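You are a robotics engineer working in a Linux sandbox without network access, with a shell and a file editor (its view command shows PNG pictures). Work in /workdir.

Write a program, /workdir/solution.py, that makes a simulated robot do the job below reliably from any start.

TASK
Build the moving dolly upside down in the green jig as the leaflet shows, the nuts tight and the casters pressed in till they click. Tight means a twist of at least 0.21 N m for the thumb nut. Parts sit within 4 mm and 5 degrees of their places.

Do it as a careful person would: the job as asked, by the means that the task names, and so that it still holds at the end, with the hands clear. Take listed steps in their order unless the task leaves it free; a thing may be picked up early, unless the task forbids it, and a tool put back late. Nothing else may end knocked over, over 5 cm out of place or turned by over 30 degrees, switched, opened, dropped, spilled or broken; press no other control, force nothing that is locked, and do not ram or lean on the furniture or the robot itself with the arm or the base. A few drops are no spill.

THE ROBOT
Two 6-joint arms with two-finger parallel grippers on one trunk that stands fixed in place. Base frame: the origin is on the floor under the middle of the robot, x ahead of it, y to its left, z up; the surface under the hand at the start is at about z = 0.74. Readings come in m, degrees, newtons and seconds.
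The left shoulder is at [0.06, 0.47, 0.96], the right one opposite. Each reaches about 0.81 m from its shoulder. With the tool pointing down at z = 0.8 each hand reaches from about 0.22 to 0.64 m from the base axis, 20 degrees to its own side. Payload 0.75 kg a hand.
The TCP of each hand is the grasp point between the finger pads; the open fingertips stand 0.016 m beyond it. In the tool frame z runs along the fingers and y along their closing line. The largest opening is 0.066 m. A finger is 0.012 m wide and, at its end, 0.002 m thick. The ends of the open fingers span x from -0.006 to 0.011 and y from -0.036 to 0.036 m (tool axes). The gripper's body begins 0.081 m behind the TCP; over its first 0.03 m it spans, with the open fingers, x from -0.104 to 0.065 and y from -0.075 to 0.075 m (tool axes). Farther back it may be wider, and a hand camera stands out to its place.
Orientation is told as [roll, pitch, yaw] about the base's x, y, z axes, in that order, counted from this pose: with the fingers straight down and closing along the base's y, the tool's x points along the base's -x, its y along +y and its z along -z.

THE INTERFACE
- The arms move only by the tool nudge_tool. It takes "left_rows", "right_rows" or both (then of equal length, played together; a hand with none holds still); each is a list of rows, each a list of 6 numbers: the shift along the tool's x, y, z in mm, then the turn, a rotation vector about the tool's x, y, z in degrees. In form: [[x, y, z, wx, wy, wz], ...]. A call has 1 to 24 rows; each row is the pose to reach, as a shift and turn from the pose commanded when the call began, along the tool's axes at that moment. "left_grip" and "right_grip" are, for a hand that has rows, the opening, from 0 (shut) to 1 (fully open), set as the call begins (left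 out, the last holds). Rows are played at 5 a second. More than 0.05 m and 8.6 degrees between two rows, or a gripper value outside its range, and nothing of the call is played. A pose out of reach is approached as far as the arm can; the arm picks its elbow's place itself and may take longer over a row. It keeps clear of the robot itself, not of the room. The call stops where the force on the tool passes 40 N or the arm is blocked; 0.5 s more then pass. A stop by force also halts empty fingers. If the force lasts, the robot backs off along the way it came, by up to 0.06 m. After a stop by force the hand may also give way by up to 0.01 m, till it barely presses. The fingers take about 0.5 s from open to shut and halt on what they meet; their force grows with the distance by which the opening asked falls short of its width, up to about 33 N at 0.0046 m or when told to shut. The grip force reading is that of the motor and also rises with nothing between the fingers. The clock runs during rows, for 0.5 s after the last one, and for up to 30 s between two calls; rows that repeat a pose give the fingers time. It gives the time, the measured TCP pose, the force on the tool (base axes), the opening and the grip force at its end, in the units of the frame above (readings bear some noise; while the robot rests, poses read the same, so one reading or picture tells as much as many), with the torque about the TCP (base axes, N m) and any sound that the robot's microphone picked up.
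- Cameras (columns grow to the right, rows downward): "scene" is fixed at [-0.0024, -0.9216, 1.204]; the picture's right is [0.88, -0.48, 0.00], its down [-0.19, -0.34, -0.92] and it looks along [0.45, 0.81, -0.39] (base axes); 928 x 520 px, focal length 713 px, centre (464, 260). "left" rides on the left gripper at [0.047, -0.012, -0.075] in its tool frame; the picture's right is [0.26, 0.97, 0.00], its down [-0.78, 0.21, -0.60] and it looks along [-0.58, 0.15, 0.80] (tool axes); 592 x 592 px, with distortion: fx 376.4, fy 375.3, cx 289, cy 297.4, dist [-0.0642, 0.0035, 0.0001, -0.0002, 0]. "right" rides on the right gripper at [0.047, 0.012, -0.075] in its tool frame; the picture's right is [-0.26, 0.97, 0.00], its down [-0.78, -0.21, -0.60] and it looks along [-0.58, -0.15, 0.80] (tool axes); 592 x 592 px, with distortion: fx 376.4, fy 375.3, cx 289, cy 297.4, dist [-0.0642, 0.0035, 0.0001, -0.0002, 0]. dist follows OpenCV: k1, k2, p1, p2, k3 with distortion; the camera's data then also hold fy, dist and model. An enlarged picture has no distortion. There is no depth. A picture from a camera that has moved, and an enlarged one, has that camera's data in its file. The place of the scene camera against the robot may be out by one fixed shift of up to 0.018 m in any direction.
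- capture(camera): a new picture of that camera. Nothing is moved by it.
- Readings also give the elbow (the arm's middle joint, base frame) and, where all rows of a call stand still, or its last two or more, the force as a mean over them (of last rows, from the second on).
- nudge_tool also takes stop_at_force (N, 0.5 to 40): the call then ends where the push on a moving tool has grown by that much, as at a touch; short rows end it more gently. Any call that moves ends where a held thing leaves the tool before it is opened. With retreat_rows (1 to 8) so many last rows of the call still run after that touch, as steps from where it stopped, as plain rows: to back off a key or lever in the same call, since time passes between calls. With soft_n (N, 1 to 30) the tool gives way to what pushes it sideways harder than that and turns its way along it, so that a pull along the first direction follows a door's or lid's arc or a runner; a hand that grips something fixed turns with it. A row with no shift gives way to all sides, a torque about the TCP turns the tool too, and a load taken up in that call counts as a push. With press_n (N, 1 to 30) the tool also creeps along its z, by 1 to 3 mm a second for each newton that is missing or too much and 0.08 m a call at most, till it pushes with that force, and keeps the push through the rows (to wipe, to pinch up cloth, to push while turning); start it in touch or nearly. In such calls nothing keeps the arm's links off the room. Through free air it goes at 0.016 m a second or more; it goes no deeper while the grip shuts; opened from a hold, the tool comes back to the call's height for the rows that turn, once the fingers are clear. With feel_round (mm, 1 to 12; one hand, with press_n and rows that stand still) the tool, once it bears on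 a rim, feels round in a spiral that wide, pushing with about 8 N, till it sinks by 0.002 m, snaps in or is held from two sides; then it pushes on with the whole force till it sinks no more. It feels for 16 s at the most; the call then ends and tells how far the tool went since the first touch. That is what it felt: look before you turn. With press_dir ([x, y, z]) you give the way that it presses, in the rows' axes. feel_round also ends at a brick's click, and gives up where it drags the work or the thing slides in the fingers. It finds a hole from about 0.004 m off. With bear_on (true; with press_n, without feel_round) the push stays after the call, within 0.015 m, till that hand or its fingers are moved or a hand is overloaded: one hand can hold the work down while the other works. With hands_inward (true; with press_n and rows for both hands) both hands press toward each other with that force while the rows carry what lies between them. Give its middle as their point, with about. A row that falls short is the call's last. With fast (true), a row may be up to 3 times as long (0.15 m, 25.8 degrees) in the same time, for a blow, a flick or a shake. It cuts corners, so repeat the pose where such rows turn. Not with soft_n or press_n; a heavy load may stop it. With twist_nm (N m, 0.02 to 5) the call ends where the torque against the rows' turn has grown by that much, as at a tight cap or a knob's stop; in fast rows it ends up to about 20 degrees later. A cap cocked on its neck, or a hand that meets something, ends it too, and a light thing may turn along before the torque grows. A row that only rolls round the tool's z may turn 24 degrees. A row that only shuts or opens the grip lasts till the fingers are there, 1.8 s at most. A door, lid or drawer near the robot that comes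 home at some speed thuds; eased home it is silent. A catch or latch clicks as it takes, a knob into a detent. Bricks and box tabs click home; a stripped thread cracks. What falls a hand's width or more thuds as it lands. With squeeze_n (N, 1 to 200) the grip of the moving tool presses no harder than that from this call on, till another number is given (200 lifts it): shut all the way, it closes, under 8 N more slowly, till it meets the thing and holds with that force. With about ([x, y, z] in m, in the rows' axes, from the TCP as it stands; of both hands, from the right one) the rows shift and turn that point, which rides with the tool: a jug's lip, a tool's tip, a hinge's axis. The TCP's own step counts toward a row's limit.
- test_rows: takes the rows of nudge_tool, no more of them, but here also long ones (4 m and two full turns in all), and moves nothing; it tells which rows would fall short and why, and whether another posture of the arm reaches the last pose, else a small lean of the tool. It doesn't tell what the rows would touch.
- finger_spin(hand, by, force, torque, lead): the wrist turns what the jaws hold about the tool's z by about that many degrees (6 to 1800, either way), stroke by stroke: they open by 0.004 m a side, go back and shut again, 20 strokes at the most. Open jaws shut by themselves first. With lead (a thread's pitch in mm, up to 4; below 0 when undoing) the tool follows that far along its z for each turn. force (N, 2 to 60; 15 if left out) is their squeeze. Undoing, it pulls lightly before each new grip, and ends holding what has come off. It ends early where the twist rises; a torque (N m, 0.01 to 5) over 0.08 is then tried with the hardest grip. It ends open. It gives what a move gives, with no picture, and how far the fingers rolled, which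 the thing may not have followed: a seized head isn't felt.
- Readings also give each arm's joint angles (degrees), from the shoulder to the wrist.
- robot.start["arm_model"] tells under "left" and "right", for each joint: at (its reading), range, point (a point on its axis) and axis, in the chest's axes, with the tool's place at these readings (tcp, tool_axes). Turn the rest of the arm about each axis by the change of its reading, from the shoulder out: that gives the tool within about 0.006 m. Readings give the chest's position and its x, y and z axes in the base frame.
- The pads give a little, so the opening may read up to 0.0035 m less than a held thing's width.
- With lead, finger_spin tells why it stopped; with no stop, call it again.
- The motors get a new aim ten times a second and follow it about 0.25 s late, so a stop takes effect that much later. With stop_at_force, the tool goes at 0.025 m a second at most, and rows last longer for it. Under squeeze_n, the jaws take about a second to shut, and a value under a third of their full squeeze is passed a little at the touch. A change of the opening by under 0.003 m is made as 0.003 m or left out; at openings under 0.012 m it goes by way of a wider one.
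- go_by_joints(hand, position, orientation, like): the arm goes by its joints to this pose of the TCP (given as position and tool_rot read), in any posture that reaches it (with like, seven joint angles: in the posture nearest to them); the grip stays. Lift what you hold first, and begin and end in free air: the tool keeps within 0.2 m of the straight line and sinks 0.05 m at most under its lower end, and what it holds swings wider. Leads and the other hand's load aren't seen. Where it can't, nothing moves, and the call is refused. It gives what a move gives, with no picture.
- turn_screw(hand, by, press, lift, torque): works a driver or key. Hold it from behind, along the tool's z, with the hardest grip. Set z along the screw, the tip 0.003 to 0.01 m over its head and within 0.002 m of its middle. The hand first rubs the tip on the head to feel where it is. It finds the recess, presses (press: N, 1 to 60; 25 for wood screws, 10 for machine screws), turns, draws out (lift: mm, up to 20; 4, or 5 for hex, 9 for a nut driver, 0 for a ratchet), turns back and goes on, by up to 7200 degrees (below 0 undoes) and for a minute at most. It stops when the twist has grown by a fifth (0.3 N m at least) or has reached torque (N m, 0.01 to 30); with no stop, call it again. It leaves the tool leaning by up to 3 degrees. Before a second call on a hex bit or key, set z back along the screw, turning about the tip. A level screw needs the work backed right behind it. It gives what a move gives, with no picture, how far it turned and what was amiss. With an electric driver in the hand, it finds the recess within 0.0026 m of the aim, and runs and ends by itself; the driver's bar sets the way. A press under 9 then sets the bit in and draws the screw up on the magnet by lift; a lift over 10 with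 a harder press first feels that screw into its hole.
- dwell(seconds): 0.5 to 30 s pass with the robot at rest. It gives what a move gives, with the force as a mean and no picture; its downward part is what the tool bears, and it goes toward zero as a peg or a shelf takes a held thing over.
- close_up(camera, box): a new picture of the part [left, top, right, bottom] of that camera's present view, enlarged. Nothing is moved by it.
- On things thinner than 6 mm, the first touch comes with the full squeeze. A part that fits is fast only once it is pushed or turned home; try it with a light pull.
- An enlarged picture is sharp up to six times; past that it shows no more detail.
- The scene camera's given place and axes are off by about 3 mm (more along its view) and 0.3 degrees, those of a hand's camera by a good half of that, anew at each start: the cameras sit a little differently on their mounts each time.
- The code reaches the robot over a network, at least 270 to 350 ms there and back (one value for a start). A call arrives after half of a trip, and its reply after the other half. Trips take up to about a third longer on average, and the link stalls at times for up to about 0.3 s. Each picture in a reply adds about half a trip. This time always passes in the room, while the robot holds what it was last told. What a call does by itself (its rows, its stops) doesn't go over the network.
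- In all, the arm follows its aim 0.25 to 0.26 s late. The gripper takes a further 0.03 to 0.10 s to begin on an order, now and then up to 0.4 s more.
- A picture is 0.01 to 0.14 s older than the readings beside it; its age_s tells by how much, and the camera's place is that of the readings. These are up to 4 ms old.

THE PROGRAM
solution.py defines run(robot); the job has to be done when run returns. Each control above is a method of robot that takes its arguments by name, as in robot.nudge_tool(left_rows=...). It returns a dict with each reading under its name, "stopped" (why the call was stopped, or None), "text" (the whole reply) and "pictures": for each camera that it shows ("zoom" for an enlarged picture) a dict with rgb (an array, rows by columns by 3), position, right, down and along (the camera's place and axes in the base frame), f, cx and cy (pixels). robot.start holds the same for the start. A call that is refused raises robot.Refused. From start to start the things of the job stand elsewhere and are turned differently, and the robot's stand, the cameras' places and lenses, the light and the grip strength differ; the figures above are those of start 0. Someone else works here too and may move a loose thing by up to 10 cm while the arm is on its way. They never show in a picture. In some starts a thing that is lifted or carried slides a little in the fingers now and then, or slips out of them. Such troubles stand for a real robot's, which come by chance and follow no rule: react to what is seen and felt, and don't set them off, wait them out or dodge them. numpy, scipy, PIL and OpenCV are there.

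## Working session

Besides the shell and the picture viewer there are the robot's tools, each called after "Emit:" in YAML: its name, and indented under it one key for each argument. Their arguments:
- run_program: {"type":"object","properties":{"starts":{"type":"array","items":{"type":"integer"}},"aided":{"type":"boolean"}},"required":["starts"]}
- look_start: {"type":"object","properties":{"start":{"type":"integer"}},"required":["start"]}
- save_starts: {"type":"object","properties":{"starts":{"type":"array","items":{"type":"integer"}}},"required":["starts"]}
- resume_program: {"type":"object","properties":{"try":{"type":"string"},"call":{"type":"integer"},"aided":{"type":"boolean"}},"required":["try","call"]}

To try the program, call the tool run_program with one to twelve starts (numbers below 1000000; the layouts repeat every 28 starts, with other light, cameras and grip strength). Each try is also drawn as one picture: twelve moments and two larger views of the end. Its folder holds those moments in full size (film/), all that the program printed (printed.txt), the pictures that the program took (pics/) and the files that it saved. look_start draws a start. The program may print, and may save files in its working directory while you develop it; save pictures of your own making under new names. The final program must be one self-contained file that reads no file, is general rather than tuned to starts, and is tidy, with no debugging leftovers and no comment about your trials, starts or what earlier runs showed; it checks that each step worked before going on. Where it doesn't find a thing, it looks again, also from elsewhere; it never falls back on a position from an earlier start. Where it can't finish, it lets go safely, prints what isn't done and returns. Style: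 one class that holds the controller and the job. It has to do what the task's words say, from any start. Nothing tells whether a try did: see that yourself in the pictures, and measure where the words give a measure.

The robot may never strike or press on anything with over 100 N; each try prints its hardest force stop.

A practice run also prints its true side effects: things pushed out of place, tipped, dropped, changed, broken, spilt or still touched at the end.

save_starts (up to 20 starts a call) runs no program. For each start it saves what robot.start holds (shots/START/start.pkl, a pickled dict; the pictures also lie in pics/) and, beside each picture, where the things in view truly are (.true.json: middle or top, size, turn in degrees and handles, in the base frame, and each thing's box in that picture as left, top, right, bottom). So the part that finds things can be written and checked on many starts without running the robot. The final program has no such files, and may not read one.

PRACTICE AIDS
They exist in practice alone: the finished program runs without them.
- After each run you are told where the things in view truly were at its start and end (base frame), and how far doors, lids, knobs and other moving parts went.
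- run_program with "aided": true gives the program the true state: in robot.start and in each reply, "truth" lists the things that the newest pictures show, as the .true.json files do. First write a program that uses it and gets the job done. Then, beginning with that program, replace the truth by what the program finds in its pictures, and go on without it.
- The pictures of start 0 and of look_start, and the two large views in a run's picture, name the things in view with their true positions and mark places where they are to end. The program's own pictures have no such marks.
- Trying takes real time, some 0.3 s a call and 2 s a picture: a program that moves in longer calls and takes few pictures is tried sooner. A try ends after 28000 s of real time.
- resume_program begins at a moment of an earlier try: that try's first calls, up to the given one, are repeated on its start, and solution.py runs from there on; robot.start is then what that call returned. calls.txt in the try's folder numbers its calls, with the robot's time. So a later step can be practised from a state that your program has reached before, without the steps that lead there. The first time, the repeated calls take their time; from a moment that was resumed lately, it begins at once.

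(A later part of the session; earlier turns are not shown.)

```bash
cd /workdir; cmp solution.py dev/clean_046.py && echo same; cat /tmp/r79.txt | tail -30; cat runs/048_start91/printed.txt | tail -30; wc -l dev/src/*
```

```text
same
leaflet <253.9 -3.2 0.1 | 0.0 0.9 -0.3> 0.72
board <24.6 217.6 -0.3 | -0.1 -0.0 7.2> 0.77
board <33.1 310.0 -0.5 | 0.5 0.1 -2.0> 0.69
rack <5.5 -320.8 -0.3 | -0.5 -0.1 0.0> 0.73
rail <14.3 -236.5 -0.6 | -0.1 -0.1 0.4> 0.68
rail <-24.7 426.4 -0.3 | 0.5 0.0 1.1> 0.67
slat <211.6 -28.0 -0.6 | -0.9 -0.1 88.4> 0.73
holder <5.3 -416.1 -0.1 | -0.2 -0.1 0.0> 0.54
caster <217.8 -264.6 15.8 | 92.9 0.5 -124.6> 0.72
caster <248.3 -342.5 15.9 | 92.9 -0.3 -41.2> 0.71
caster <-138.5 -200.3 14.5 | 92.0 0.3 6.7> 0.65
caster <85.6 -190.3 12.1 | 4.7 52.2 13.7> 0.64
nut <138.2 -467.3 7.0 | 0.4 0.1 -7.1> 0.78
nut <-159.5 -393.7 6.6 | 0.2 0.0 -11.0> 0.75
nut <118.8 -379.1 7.0 | 0.1 -0.2 13.2> 0.73
nut <168.7 -173.6 7.1 | 0.3 -0.1 12.2> 0.72
washer <95.8 -415.7 16.4 | 0.2 0.4 -0.0> 0.80
washer <-84.7 -416.3 15.8 | 0.2 0.4 -0.0> 0.79
washer <-24.6 -416.0 16.3 | -0.4 -0.1 -0.0> 0.79
washer <35.5 -416.0 16.4 | -0.2 0.2 0.0> 0.78
30 269
Setback with a caster: the right arm has no clear way.
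Setback with a caster: nudge_tool was refused: row 10 steps farther than a row can; nothing moved.
Setback with a caster: nudge_tool was refused: row 10 steps farther than a row can; nothing moved.
Setback with a caster: nudge_tool was refused: row 10 steps farther than a row can; nothing moved.
Setback with a caster: nudge_tool was refused: row 10 steps farther than a row can; nothing moved.
Stopped: nudge_tool was refused: row 10 steps farther than a row can; nothing moved. Not done: the washers; the nuts; the casters.
While clearing the hands: nudge_tool was refused: row 10 steps farther than a row can; nothing moved.
While clearing the hands: nudge_tool was refused: row 10 steps farther than a row can; nothing moved.
   182 dev/src/a_geometry.py
    82 dev/src/b_parts.py
   558 dev/src/c_vision.py
   364 dev/src/d_arm.py
  1199 dev/src/e_class.py
  2385 total
```

```bash
cd /workdir; cat dev/src/d_arm.py; grep -n "    def " dev/src/e_class.py
```

```text
# ---------------------------------------------------------------- arms

UPPER_ARM, FOREARM, HAND = np.hypot(60, 300), 300.0, 199.7
CRANK = np.arctan2(60, 300)
TOOL_AXES = np.array([[0.0, 0, 1], [0, 1, 0], [-1, 0, 0]])
LOWEST = rad([-120, -80, 14, -130, 14, -166])
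HIGHEST = rad([120, 68.5, 160, 130, 119, 166])
FRICTION = rad([0.27, 0.75, 0.48, 0.12, 0.1, 0.33])
WIDE = 66
STIFFNESS = 1000 * np.array([170, 170, 170, 22, 22, 22])


def forward(joints, longer=(0, 0)):
    """The tool's pose from the shoulder."""
    q = np.moveaxis(joints, -1, 0)
    out = (UPPER_ARM + longer[0]) * np.sin(q[1] + CRANK) + (FOREARM + longer[1]) * np.sin(q[1] + q[2])
    up = (UPPER_ARM + longer[0]) * np.cos(q[1] + CRANK) + (FOREARM + longer[1]) * np.cos(q[1] + q[2])
    axes = about(Z, q[0]) @ about(Y, q[1] + q[2] - np.pi / 2) @ about(X, q[3]) @ about(Y, q[4])
    axes = axes @ about(X, q[5]) @ TOOL_AXES
    return pose(np.stack([out * np.cos(q[0]), out * np.sin(q[0]), up], -1) + HAND * axes[..., 2], axes)


def backward(frame, longer=(0, 0)):
    """The joints for a pose from the shoulder, with the elbow up and the wrist bent forward."""
    wrist = frame[..., :3, 3] - HAND * frame[..., :3, 2]
    upper, fore = UPPER_ARM + longer[0], FOREARM + longer[1]
    span = np.clip(norm(wrist, axis=-1), 20, upper + fore - 0.01)
    bearing = np.arctan2(wrist[..., 1], wrist[..., 0])
    slant = np.arctan2(norm(wrist[..., :2], axis=-1), wrist[..., 2])
    shoulder = slant - np.arccos((upper ** 2 + span ** 2 - fore ** 2) / (2 * upper * span)) - CRANK
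    forearm = slant + np.arccos((fore ** 2 + span ** 2 - upper ** 2) / (2 * fore * span))
    rest = about(Y, np.pi / 2 - forearm) @ about(Z, -bearing) @ frame[..., :3, :3] @ TOOL_AXES.T
    return np.stack([bearing, shoulder, forearm - shoulder, np.arctan2(rest[..., 1, 0], -rest[..., 2, 0]),
                     np.arccos(np.clip(rest[..., 0, 0], -1, 1)),
                     np.arctan2(rest[..., 0, 1], rest[..., 0, 2])], -1)


def levers(joints):
    """How strongly the arm's weight pulls on each joint, from -1 to 1."""
    q = np.moveaxis(joints, -1, 0)
    level, slope = np.sin(q[1] + q[2]), -np.cos(q[1] + q[2])
    roll = -level * np.sin(q[3]) * np.sin(q[4])
    pitch = level * np.cos(q[3]) * np.cos(q[4]) - slope * np.sin(q[4])
    return np.stack([0 * level, (np.sin(q[1] + CRANK) + level) / 2, level, roll, pitch, 0 * level], -1)


def sag(joints):
    return levers(joints) * rad([0, 1.3, 0.6, 0.55, 0.45, 0])


def strain(joints):
    """A cost for postures near the ends of the arm's reach; infinite beyond them."""
    margin = np.minimum(joints - LOWEST, HIGHEST - joints)
    cost = (np.maximum(0, 1 - margin / rad([10, 5, 42, 30, 12, 15])) ** 2 * [1, 1, 12, 2, 2, 1]).sum(-1)
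    return np.where((margin > 0).all(-1), cost, np.inf)


# An arm's errors: place and turn of its shoulder, joint offsets, bending under its own weight,
# link lengths, and place and turn of its camera.
ERROR_SPREAD = np.r_[200, 200, 40, rad([0.4, 0.4, 20]), rad([0.01, 1, 1, 3, 3, 3]),
                     rad([0.01, 0.5, 0.5, 0.3, 0.3, 0.01]), 1, 1, 0.6, 0.6, 0.6, rad([0.2, 0.2, 0.2])]


def shoulder_frame(arm, errors):
    return moved(pose(arm.shoulder), errors[:6])


def camera_frame(arm, joints, errors=None):
    errors = arm.errors if errors is None else errors
    true = joints + errors[6:12] + errors[12:18] * levers(joints)
    return shoulder_frame(arm, errors) @ forward(true, errors[18:20]) @ moved(inverse(arm.fingers), errors[20:])


def tool_frame(arm, joints):
    """Where the fingers truly are when the joints read so."""
    return camera_frame(arm, joints) @ arm.fingers


def joints_for(arm, frame):
    """What the joints read when the fingers truly are at this pose."""
    errors = arm.errors
    bend = moved(inverse(arm.fingers), errors[20:]) @ arm.fingers
    flange = inverse(shoulder_frame(arm, errors)) @ frame @ inverse(bend)
    joints = backward(flange, errors[18:20]) - errors[6:12]
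    return joints - errors[12:18] * levers(joints)


def pushing(arm, joints, force, point):
    """How far the joints must aim beyond a posture for a point on the tool to push with a force."""
    local = spot(inverse(tool_frame(arm, joints)), point)
    return force @ slopes(lambda q: spot(tool_frame(arm, q), local), joints, [1e-5] * 6) / STIFFNESS


def adjust(arm):
    """Fits the arm's errors to all its sightings of things whose place is known."""
    joints = np.array([s.joints for s in arm.sightings])
    relative = np.array([s.relative for s in arm.sightings])
    wanted = np.array([s.frame for s in arm.sightings])
    scales = np.array([s.scale for s in arm.sightings])

    def misses(errors):
        return (scales @ step_to(camera_frame(arm, joints, errors) @ relative, wanted)[..., None]).ravel()

    for rounds_done in range(5):
        miss, rates = misses(arm.errors), slopes(misses, arm.errors, 1e-4 * ERROR_SPREAD)
        weight = np.repeat(1 / (1 + (miss.reshape(-1, 6) ** 2).sum(1) / 30), 6)
        weight = np.maximum(weight, 1.0 if rounds_done < 2 else 0.0)
        matrix = rates.T @ (rates * weight[:, None]) + np.diag(ERROR_SPREAD ** -2)
        arm.errors = arm.errors - np.linalg.solve(matrix, rates.T @ (weight * miss) + arm.errors / ERROR_SPREAD ** 2)
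    arm.doubt = inverse(matrix)


# ---------------------------------------------------------------- room

GAPS = (0, 1, 2, 4, 6, 9, 14, 20)


def relief(things):
    """The height of the things over each square millimetre of the table, widened by each gap."""
    height = np.zeros(CELLS, np.float32)
    for thing in things:
        for body in thing.form.bodies:
            corners = carry(thing.frame, body.corners)[:, :2] - CORNER
            low = np.clip(np.floor(corners.min(0)), 0, CELLS).astype(int)
            high = np.clip(np.ceil(corners.max(0)) + 1, 0, CELLS).astype(int)
            x, y = np.arange(low[0], high[0])[:, None] + CORNER[0], np.arange(low[1], high[1]) + CORNER[1]
            top = np.full((len(x), len(y)), np.inf, np.float32)
            bottom = -top
            for a, b, c, d in body.planes @ inverse(thing.frame):
                level = -(a * x + b * y + d - 0.2) / (c if abs(c) > 1e-4 else 1e-4)
                top, bottom = (np.minimum(top, level), bottom) if c > -1e-4 else (top, np.maximum(bottom, level))
            patch = height[low[0]:high[0], low[1]:high[1]]
            patch[:] = np.maximum(patch, np.where(top >= bottom, top, 0))
    layers = [height.astype(np.float16)]
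    for widen in np.diff(GAPS):
        height = cv2.dilate(height, cv2.getStructuringElement(cv2.MORPH_ELLIPSE, (2 * widen + 1,) * 2))
        layers.append(height.astype(np.float16))
    return np.stack(layers, -1)


def clearance(room, points):
    """About how far each point is from the relief, up to the widest gap; below zero inside it."""
    cell = np.clip(np.rint(points[..., :2] - CORNER), 0, np.array(CELLS) - 1).astype(int)
    over = points[..., 2:].astype(np.float32) - room[cell[..., 0], cell[..., 1]]
    gaps = np.float32(np.r_[0, GAPS[:-1]])
    distance = np.minimum(np.hypot(gaps, np.maximum(over, 0)).min(-1), GAPS[-1])
    return np.where(over[..., 0] < 0, over[..., 0], distance)


def hand_shape():
    """Points on the shut gripper, the way each moves as it opens, and the extra room each needs."""
    points, ways = [], []
    for side in (-1, 1):
        blade = finger_blade(side, 0).edges
        fine, coarse = wire(blade, 4), wire(blade, 11)
        points += [fine[fine[:, 2] > -4], coarse[coarse[:, 2] <= -4], wire(finger_root(side, 0).edges, 24)]
        ways += [np.tile(side * Y / 2, (sum(map(len, points[-3:])), 1))]
    for body in (block(64, 152, -112, -81), block(26, 44, -96, -63, (58, 0)), block(84, 66, -165, -108, (-72, 0)),
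                 block(56, 56, -235, -112)):
        points.append(np.r_[wire(body.edges, 26), skin(body, 34)[0]])
        ways.append(0 * points[-1])
    points = np.vstack(points)
    return points, np.vstack(ways), np.clip(-points[:, 2] / 20, 0, 4)


HAND_POINTS, HAND_WAYS, HAND_SPARE = hand_shape()


def hand_gap(room, tools, openings):
    """The least clearance of the gripper at each of some poses."""
    openings, gaps = np.broadcast_to(openings, len(tools)), [[]]
    for first in range(0, len(tools), 400):
        points = HAND_POINTS + HAND_WAYS * openings[first:first + 400, None, None]
        gaps.append((clearance(room, carry(tools[first:first + 400], points)) - HAND_SPARE).min(1))
    return np.concatenate(gaps)


def resting_height(room, form, frame):
    """The level on which a shape would rest if it were lowered, or None if it would not lie steady."""
    points = carry(frame, np.r_[form.points, form.hull])
    cell = np.clip(np.rint(points[:, :2] - CORNER), 0, np.array(CELLS) - 1).astype(int)
    under, around = room[cell[:, 0], cell[:, 1], 0], room[cell[:, 0], cell[:, 1], 5]
    level = float(around.max())
    local = (points - points.mean(0)) @ frame[:3, :3] if form.long else points - points.mean(0)
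    borne = local[under > level - 0.7, :2] / np.abs(local[:, :2]).max(0)
    steady = all((borne * sign > 0.45).all(1).any() for sign in ([1, 1], [1, -1], [-1, 1], [-1, -1]))
    return level if steady and (form.long or under.min() > level - 0.7) else None


def rests_of(kind):
    """The poses in which a kind can lie at the table's origin."""
    yaws = about(Z, rad(np.arange(0, 360, 15)))
    if kind == "caster":
        return np.concatenate([pose(lift * Z - yaws @ rest @ AXLE, yaws @ rest) for rest, lift in CASTER_RESTS])
    if kind == "nut":
        return np.r_[pose(NUT * Z, yaws), pose(13.85 * Z, yaws @ about(X, np.pi / 2))]
    return pose(-FORMS[kind].corners[:, 2].min() * Z, about(Z, rad([0, 90, 0, 90, 30, 60, 120, 150])))


# ---------------------------------------------------------------- grips

TIP = np.array([3.0, 0, 16])
DOWN = np.diag([-1.0, 1, -1])


def grip_set(rows):
    """Grips from rows of (fingertips' middle, tool axes, width, cost, purpose) in a thing's own frame.

    A grip's purpose is to "fit" the thing, only to "turn" it over, or only to "shift" it as it lies.
    """
    tips, axes, widths, costs, purposes = (np.array(column) for column in zip(*rows))
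    return SimpleNamespace(poses=pose(tips, axes) @ pose(-TIP), widths=1.0 * widths, costs=costs, purposes=purposes)


def leaning(lean, roll=0):
    return about(X, rad(roll)) @ about(Y, rad(lean)) @ DOWN


def bar_grips(widths, top, offsets, pinned=True):
    """Across a bar of these widths at the fingertips' three heights, by its faces where it has toppled, or by a pin."""
    rows = [([x, 0, z], leaning(lean, roll), width,
             (x / 25) ** 2 + (lean / 45) ** 2 + (roll / 7) ** 2 + (z - 7) ** 2 / 12 + 2 * (lean < -35), "fit")
            for x in offsets for z, width in zip((7, 11, 14), widths) for lean in range(-50, 51, 10)
            for roll in (-12, -6, 0, 6, 12) if z + width / 2 * np.sin(rad(abs(roll))) < top - 4]
    rows += [([x, widths[0] / 2 - 12, top / 2], about(X, -np.pi / 2) @ leaning(lean), top,
              (x / 25) ** 2 + (lean / 45) ** 2, "turn")
             for x in (-40, 0, 40) for lean in range(-45, 46, 15)]
    rows += [([PITCH_X, 0, top + 10] + 4 * axes[:, 2], axes, 7.5, 14, "turn")
             for lean in (-45, -30, 30, 45) for axes in about(Z, rad(np.arange(0, 360, 30))) @ leaning(lean) if pinned]
    return grip_set(rows)


def rim_tip(lean, depth):
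    """Where the fingertips are when they reach some depth past the middle of a disc."""
    return [-2 * np.cos(rad(lean)), 0, 0] + leaning(lean)[:, 2] * depth


def washer_grips():
    """By the rim: past it on a peg, or with the very tips where it lies flat."""
    rows = [(rim_tip(lean, 3), leaning(lean), 26, (lean / 25) ** 2, "fit") for lean in range(-50, 51, 5)]
    for lean in range(-30, 31, 10):
        along = leaning(lean)[:, 0]
        rows.append((4.8 * np.sign(along[2]) * along, leaning(lean), 26, 6 + (lean / 12) ** 2, "fit"))
    return grip_set(rows)


def nut_grips():
    """By the rim, from above or, to turn it over, from below."""
    rows = [(about(Z, rad(yaw)) @ rim_tip(lean, depth), about(Z, rad(yaw)) @ leaning(lean, roll), FLATS,
             (lean / 25) ** 2 + (roll / 7) ** 2 + (yaw / 9) ** 2 + (3 - depth) / 2, "fit")
            for lean in (-55, -48, -40, -30, -20, -10, 0, 10, 20, 30, 40, 48, 55)
            for depth in (3, 0) for yaw in (0, -12, 12) for roll in (0, -12, 12)]
    flipped = np.array([1, -1, -1])
    return grip_set(rows + [(rim_tip(lean, 0) * flipped, leaning(lean) * flipped[:, None], FLATS, 1, "turn")
                            for lean in (-70, -60, -50, -40, -30, 0, 30, 40, 50, 60, 70)])


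def caster_grips():
    """By the faces of the fork, by its edges, by the stem, or by the tread of the wheel."""
    rows = []
    for flip, flare in ((1, 0.36), (-1, 0.21)):
        flipped = np.array([flip, flip, 1])
        rows += [([4, 0, 17], leaning(lean) * flipped, 27, (lean / 30) ** 2 + 2 * (lean == 0) + (flip < 0),
                  "fit" if abs(lean) < 35 else "turn") for lean in range(-60, 61, 10)]
        for side in (-1, 1):
            lying = np.array([Z, side * X, side * Y]).T
            for lean in (-45, -30, -15, 0, 15, 30, 38, 45, 52):
                axes = leaning(lean)
                past_corner = [15.8, 0, 8.8] + 14 * axes[:, 2] + (4.8 + 14 * flare) * axes[:, 0]
                tip = [1.3, 0, 0] + lying @ (past_corner if lean > 10 else [6 - lean / 12, 0, -2])
                rows.append((tip, about(Y, rad(5.2)) @ lying @ axes * flipped, 35, (lean / 60) ** 2, "turn"))
            for lean, along in ((-40, 9), (-18, 9.5), (3 if flip < 0 else -5, 11)):
                for axes in (lying @ leaning(lean, roll) for roll in (-46, -33, -18, 0, 18, 33, 46)):
                    rows.append((4 * unit(axes[:, 2] * [1, 1, 0]) - along * Z, axes * flipped, 9.2, 2, "turn"))
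            rows += [(AXLE - 4 * side * Y, about(Y, rad(22 + yaw)) @ lying @ leaning(lean) * flipped, 50,
                      2 + (lean / 50) ** 2, "shift")
                     for yaw in (-44, -22, 0, 22, 44) for lean in (-45, -30, 0, 30, 45)
                     if yaw + lean > -40 and (yaw < 40 or lean > -10)]
    return grip_set(rows)


GRIPS = {"slat": bar_grips((40, 40, 40), BAR, (-80, -60, -40, -20, 0, 20, 40, 60, 80)),
         "rail": bar_grips((56, 56, 52), BAR, (-50, -30, -15, 0, 15, 30, 50)),
         "board": bar_grips((50, 50), BOARD, (-50, -30, -15, 0, 15, 30, 50), pinned=False),
         "washer": washer_grips(), "nut": nut_grips(), "caster": caster_grips()}
SYMMETRY = {kind: pose(np.zeros(3), about(Z, np.arange(count) * 2 * np.pi / count))
            for kind, count in (("slat", 2), ("rail", 2), ("board", 2), ("washer", 24), ("nut", 10), ("caster", 1))}
SPINS = SYMMETRY["washer"]
SLIDES = pose(np.outer([-7, 7, -14, 14], X))


def slips(form):
    """Ways in which a shape may have swung or slid between the pads, in the tool frame."""
    pad, angles = TIP - 4 * Z, np.array([6] if form.long else [8, 16, 30, 45, 60])
    return np.r_[pose(pad, about(Y, rad(np.r_[angles, -angles]))) @ pose(-pad), pose([7 * X, -7 * X, 6 * Z, -6 * Z])]


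def efforts(arm, room, frames, poses, widths, axial=False, lenient=False):
    """For each frame of a thing and each grip, how awkward it is for an arm; infinite if impossible.

    The hand must also be able to rise from there and, if axial, to draw back along its fingers.
    """
    tools = frames[:, None] @ poses
    slant = np.degrees(np.arccos(np.clip(-tools[..., 2, 2], -1, 1)))
    wrist = spot(tools, (-HAND - 60) * Z) - arm.shoulder - arm.errors[:3]
    likely = (slant < 68 + 10 * lenient) & (np.abs(tools[..., 2, 1]) < 0.75 + 0.1 * lenient)
    likely &= (wrist[..., 0] > 150) | (wrist[..., 2] > 0) | lenient
    cost, limit = np.where(likely, np.maximum(slant - 50, 0) / 5, np.inf), 14 + 16 * lenient
    exits = [] if lenient else [shifted(tools, 45 * Z)] + [tools @ pose(-70 * Z)] * axial
    for weight, there in zip((1, 0.2, 0.2), [tools] + exits):
        if (cost < limit).any():
            cost[cost < limit] += weight * strain(joints_for(arm, there[cost < limit]))
    likely = cost < limit
    gaps = hand_gap(room, tools[likely], np.broadcast_to(np.minimum(widths + 7, WIDE), cost.shape)[likely])
    cost[likely] += np.where(gaps > 0.5 - 2.5 * lenient, np.maximum(5 - gaps, 0) ** 2 / 3, np.inf)
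    return np.where(likely, cost, np.inf)


# ---------------------------------------------------------------- finding guides by touch

def feet_of(kind):
    """The points with which a kind meets its guides."""
    return np.outer([-1, 1], 100 * X) if FORMS[kind].long else FORMS[kind].corners[:, 2].min() * Z[None]


def guesses_at_guides(kind, dice):
    """A weighted cloud of guesses (x, y, yaw) at where some guides truly are, from where they were seen."""
    ends, lengthwise = feet_of(kind)[:, 0], kind in ("rail", "slat")
    spread = (1.6, 0.8, 0.3) if lengthwise else (1.1, 1.1, 0.3) if kind in ("board", "caster") else (0.8, 0.8, 0)
    cloud = dice.standard_normal((600, 3)) * np.exp(0.35 * dice.standard_normal((600, 1))) * spread
    cloud = np.clip(np.r_[cloud, -cloud], -4.5, 4.5) * [1, 1, rad(1) * ends.any()]
    return SimpleNamespace(ends=ends, lengthwise=lengthwise, cloud=cloud, weights=np.ones(len(cloud)))


def foot_places(guides, shifts):
    return shifts[..., None, :2] + shifts[..., None, 2:] * np.outer(guides.ends, [0, 1])


def entry_chances(guides, places):
    """For each guess and each foot set down this far from its seen place, the chance that it goes in."""
    miss = places[..., None, :, :] - foot_places(guides, guides.cloud)
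    if guides.lengthwise:
        miss[..., 0] = np.maximum(miss[..., 0] * np.sign(guides.ends), 0)
    return 0.5 + 0.5 * np.tanh((1.4 - norm(miss, axis=-1)) / 0.5)


def best_aim(guides):
    """The shift that most likely gets all feet in."""
    shifts = np.r_[np.zeros((1, 3)), guides.cloud[:400] * [0.9, 0.9, 0.6]]
    return shifts[(entry_chances(guides, foot_places(guides, shifts)).prod(-1) @ guides.weights).argmax()]


def learn_from_miss(guides, feet):
    """Weighs the guesses anew after the feet stayed out; of two, a much lower one has probably gone in."""
    chances, high, low = entry_chances(guides, feet[:, :2]), feet[:, 2].argmax(), feet[:, 2].argmin()
    if feet[high, 2] > feet[low, 2] + 2:
        guides.weights *= (1.1 - chances[:, high]) * (0.3 + chances[:, low])
    else:
        guides.weights *= (1.15 - chances.prod(1)) * (2 - chances).prod(1)
    guides.weights /= guides.weights.max()


# ---------------------------------------------------------------- the controller and the job

41:    def __init__(self, robot):
49:    def note(self, *words):
54:    def new_arm(self, name, side):
65:    def call(self, control, **arguments):
74:    def joints(self, arm):
81:        def miss(joints):
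87:    def tool(self, arm):
90:    def opening(self, arm):
93:    def anchor(self, arm):
103:    def send(self, arm, commands, grip=None, **options):
127:    def play(self, arm, path, grip=None, pause=0, rest=1, lead=0.8, **options):
138:    def glide(self, arm, frame, stride=8.0, grip=None, **options):
146:    def ramp(self, arm, tool, pivot, opening, up=Z):
152:        def frames(swings, heights, aside):
163:    def follow(self, arm, path, gain=0.8, **options):
173:    def room(self, *without):
181:    def gaps(self, arm, tools, opening):
189:    def go(self, arm, goal, grip=None):
219:    def paced(arm, way, stride):
233:    def look(self, arm):
242:    def mount_view(self, arm, view):
250:    def vantage(self, arm, target, distance, along=-Z, roll=None):
267:    def view_of(self, arm, target, distance, along=-Z, roll=None):
271:    def park(self, arm):
276:    def use(self, arm):
280:    def sight_jig(self, arm, view):
282:        def apparent(errors):
300:    def sight_fingers(self, arm, views):
311:    def calibrate(self, arm):
329:    def add(self, kind, frame, form=None, score=1.0):
334:    def all(self, kind):
337:    def forget(self, thing):
340:    def visible(self, *without):
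345:    def known(self, *without):
348:    def survey(self):
360:    def first_views(self):
380:    def take_stock(self, views):
405:    def tour(self, arm, distance):
410:    def views_around(self, centre, distance, spread):
421:    def near(self, thing, views):
433:    def perches(self, kind):
445:    def recheck(self, lost, views):
453:    def seek(self, kind, views, area, others):
467:    def inspect(self, thing, views, ring, others):
485:    def locate(self, kind, lost=None, doubtful=False):
512:    def relocate(self, thing, doubtful=False):
521:    def loose_things(self):
524:    def spare(self, kind, seat):
526:        def rank(thing):
533:    def discover(self, kind):
537:    def refit(self, thing, views, spread):
546:    def choose(self, thing, goals, fitting, toll, lenient=False, without=()):
554:        def table(frames, options=np.arange(2 * count), lenient=False):
581:    def parking(self, thing, count, rests=None):
597:    def sockets(self):
601:    def mouths(self):
606:    def holes(self, thing):
612:    def jaw_gap(self, thing, tool, width):
619:    def way_out(thing, tool):
626:    def pick(self, arm, thing, grip, width):
662:    def grip(self, arm, opening, **options):
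665:    def holding(self, arm):
668:    def check_hold(self, arm):
677:        def fitted(frame):
680:        def merit(found):
693:    def awkwardness(self, arm, frames):
697:    def bring(self, arm, goals, height):
709:    def let_go(self, arm):
717:    def set_down(self, arm, goals):
739:    def fetch(self, thing, goals, fitting=True):
762:    def put(self, thing, places):
767:    def roll_back(self, bar):
771:    def stow(self, thing):
779:    def clear_away(self, thing, *waiting):
791:    def make_room(self, thing, seat):
805:    def free(self, thing, goals, fitting):
813:    def offset(self, view, point, *without):
822:    def standing(self, arm, goal):
831:    def lower_in(self, arm, goal, depth):
859:    def work_down(self, arm, goal, enough):
874:    def withdraw(self, arm):
899:    def persist(self, step, thing, *arguments, patience=9):
920:    def lay(self, thing, seat, depth, fall=0):
934:    def miss(thing, seat):
939:    def seated(self, thing, seat):
945:    def confirm(self, arm, thing, seat):
957:    def sweep(self, arm, nut, inside):
970:    def stroke(self, arm, centre, headings, grip, **options):
983:    def nut_on(self, arm, nut, stud):
996:    def tighten(self, arm, centre, headings):
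1014:    def start_nut(self, nut, stud):
1023:    def reach_round(self, nut, stud):
1041:    def rock_down(self, arm, nut, seat):
1050:    def screw_on(self, nut, seat):
1081:    def press_in(self, caster, seat):
1107:    def mount(self, kind, seat, step, *arguments):
1120:    def measure(self, *kinds):
1138:    def studs(self, height):
1145:    def lay_bars(self):
1150:    def lay_boards(self):
1158:    def lay_washers(self):
1167:    def screw_nuts(self):
1172:    def press_casters(self):
1177:    def build(self):
```

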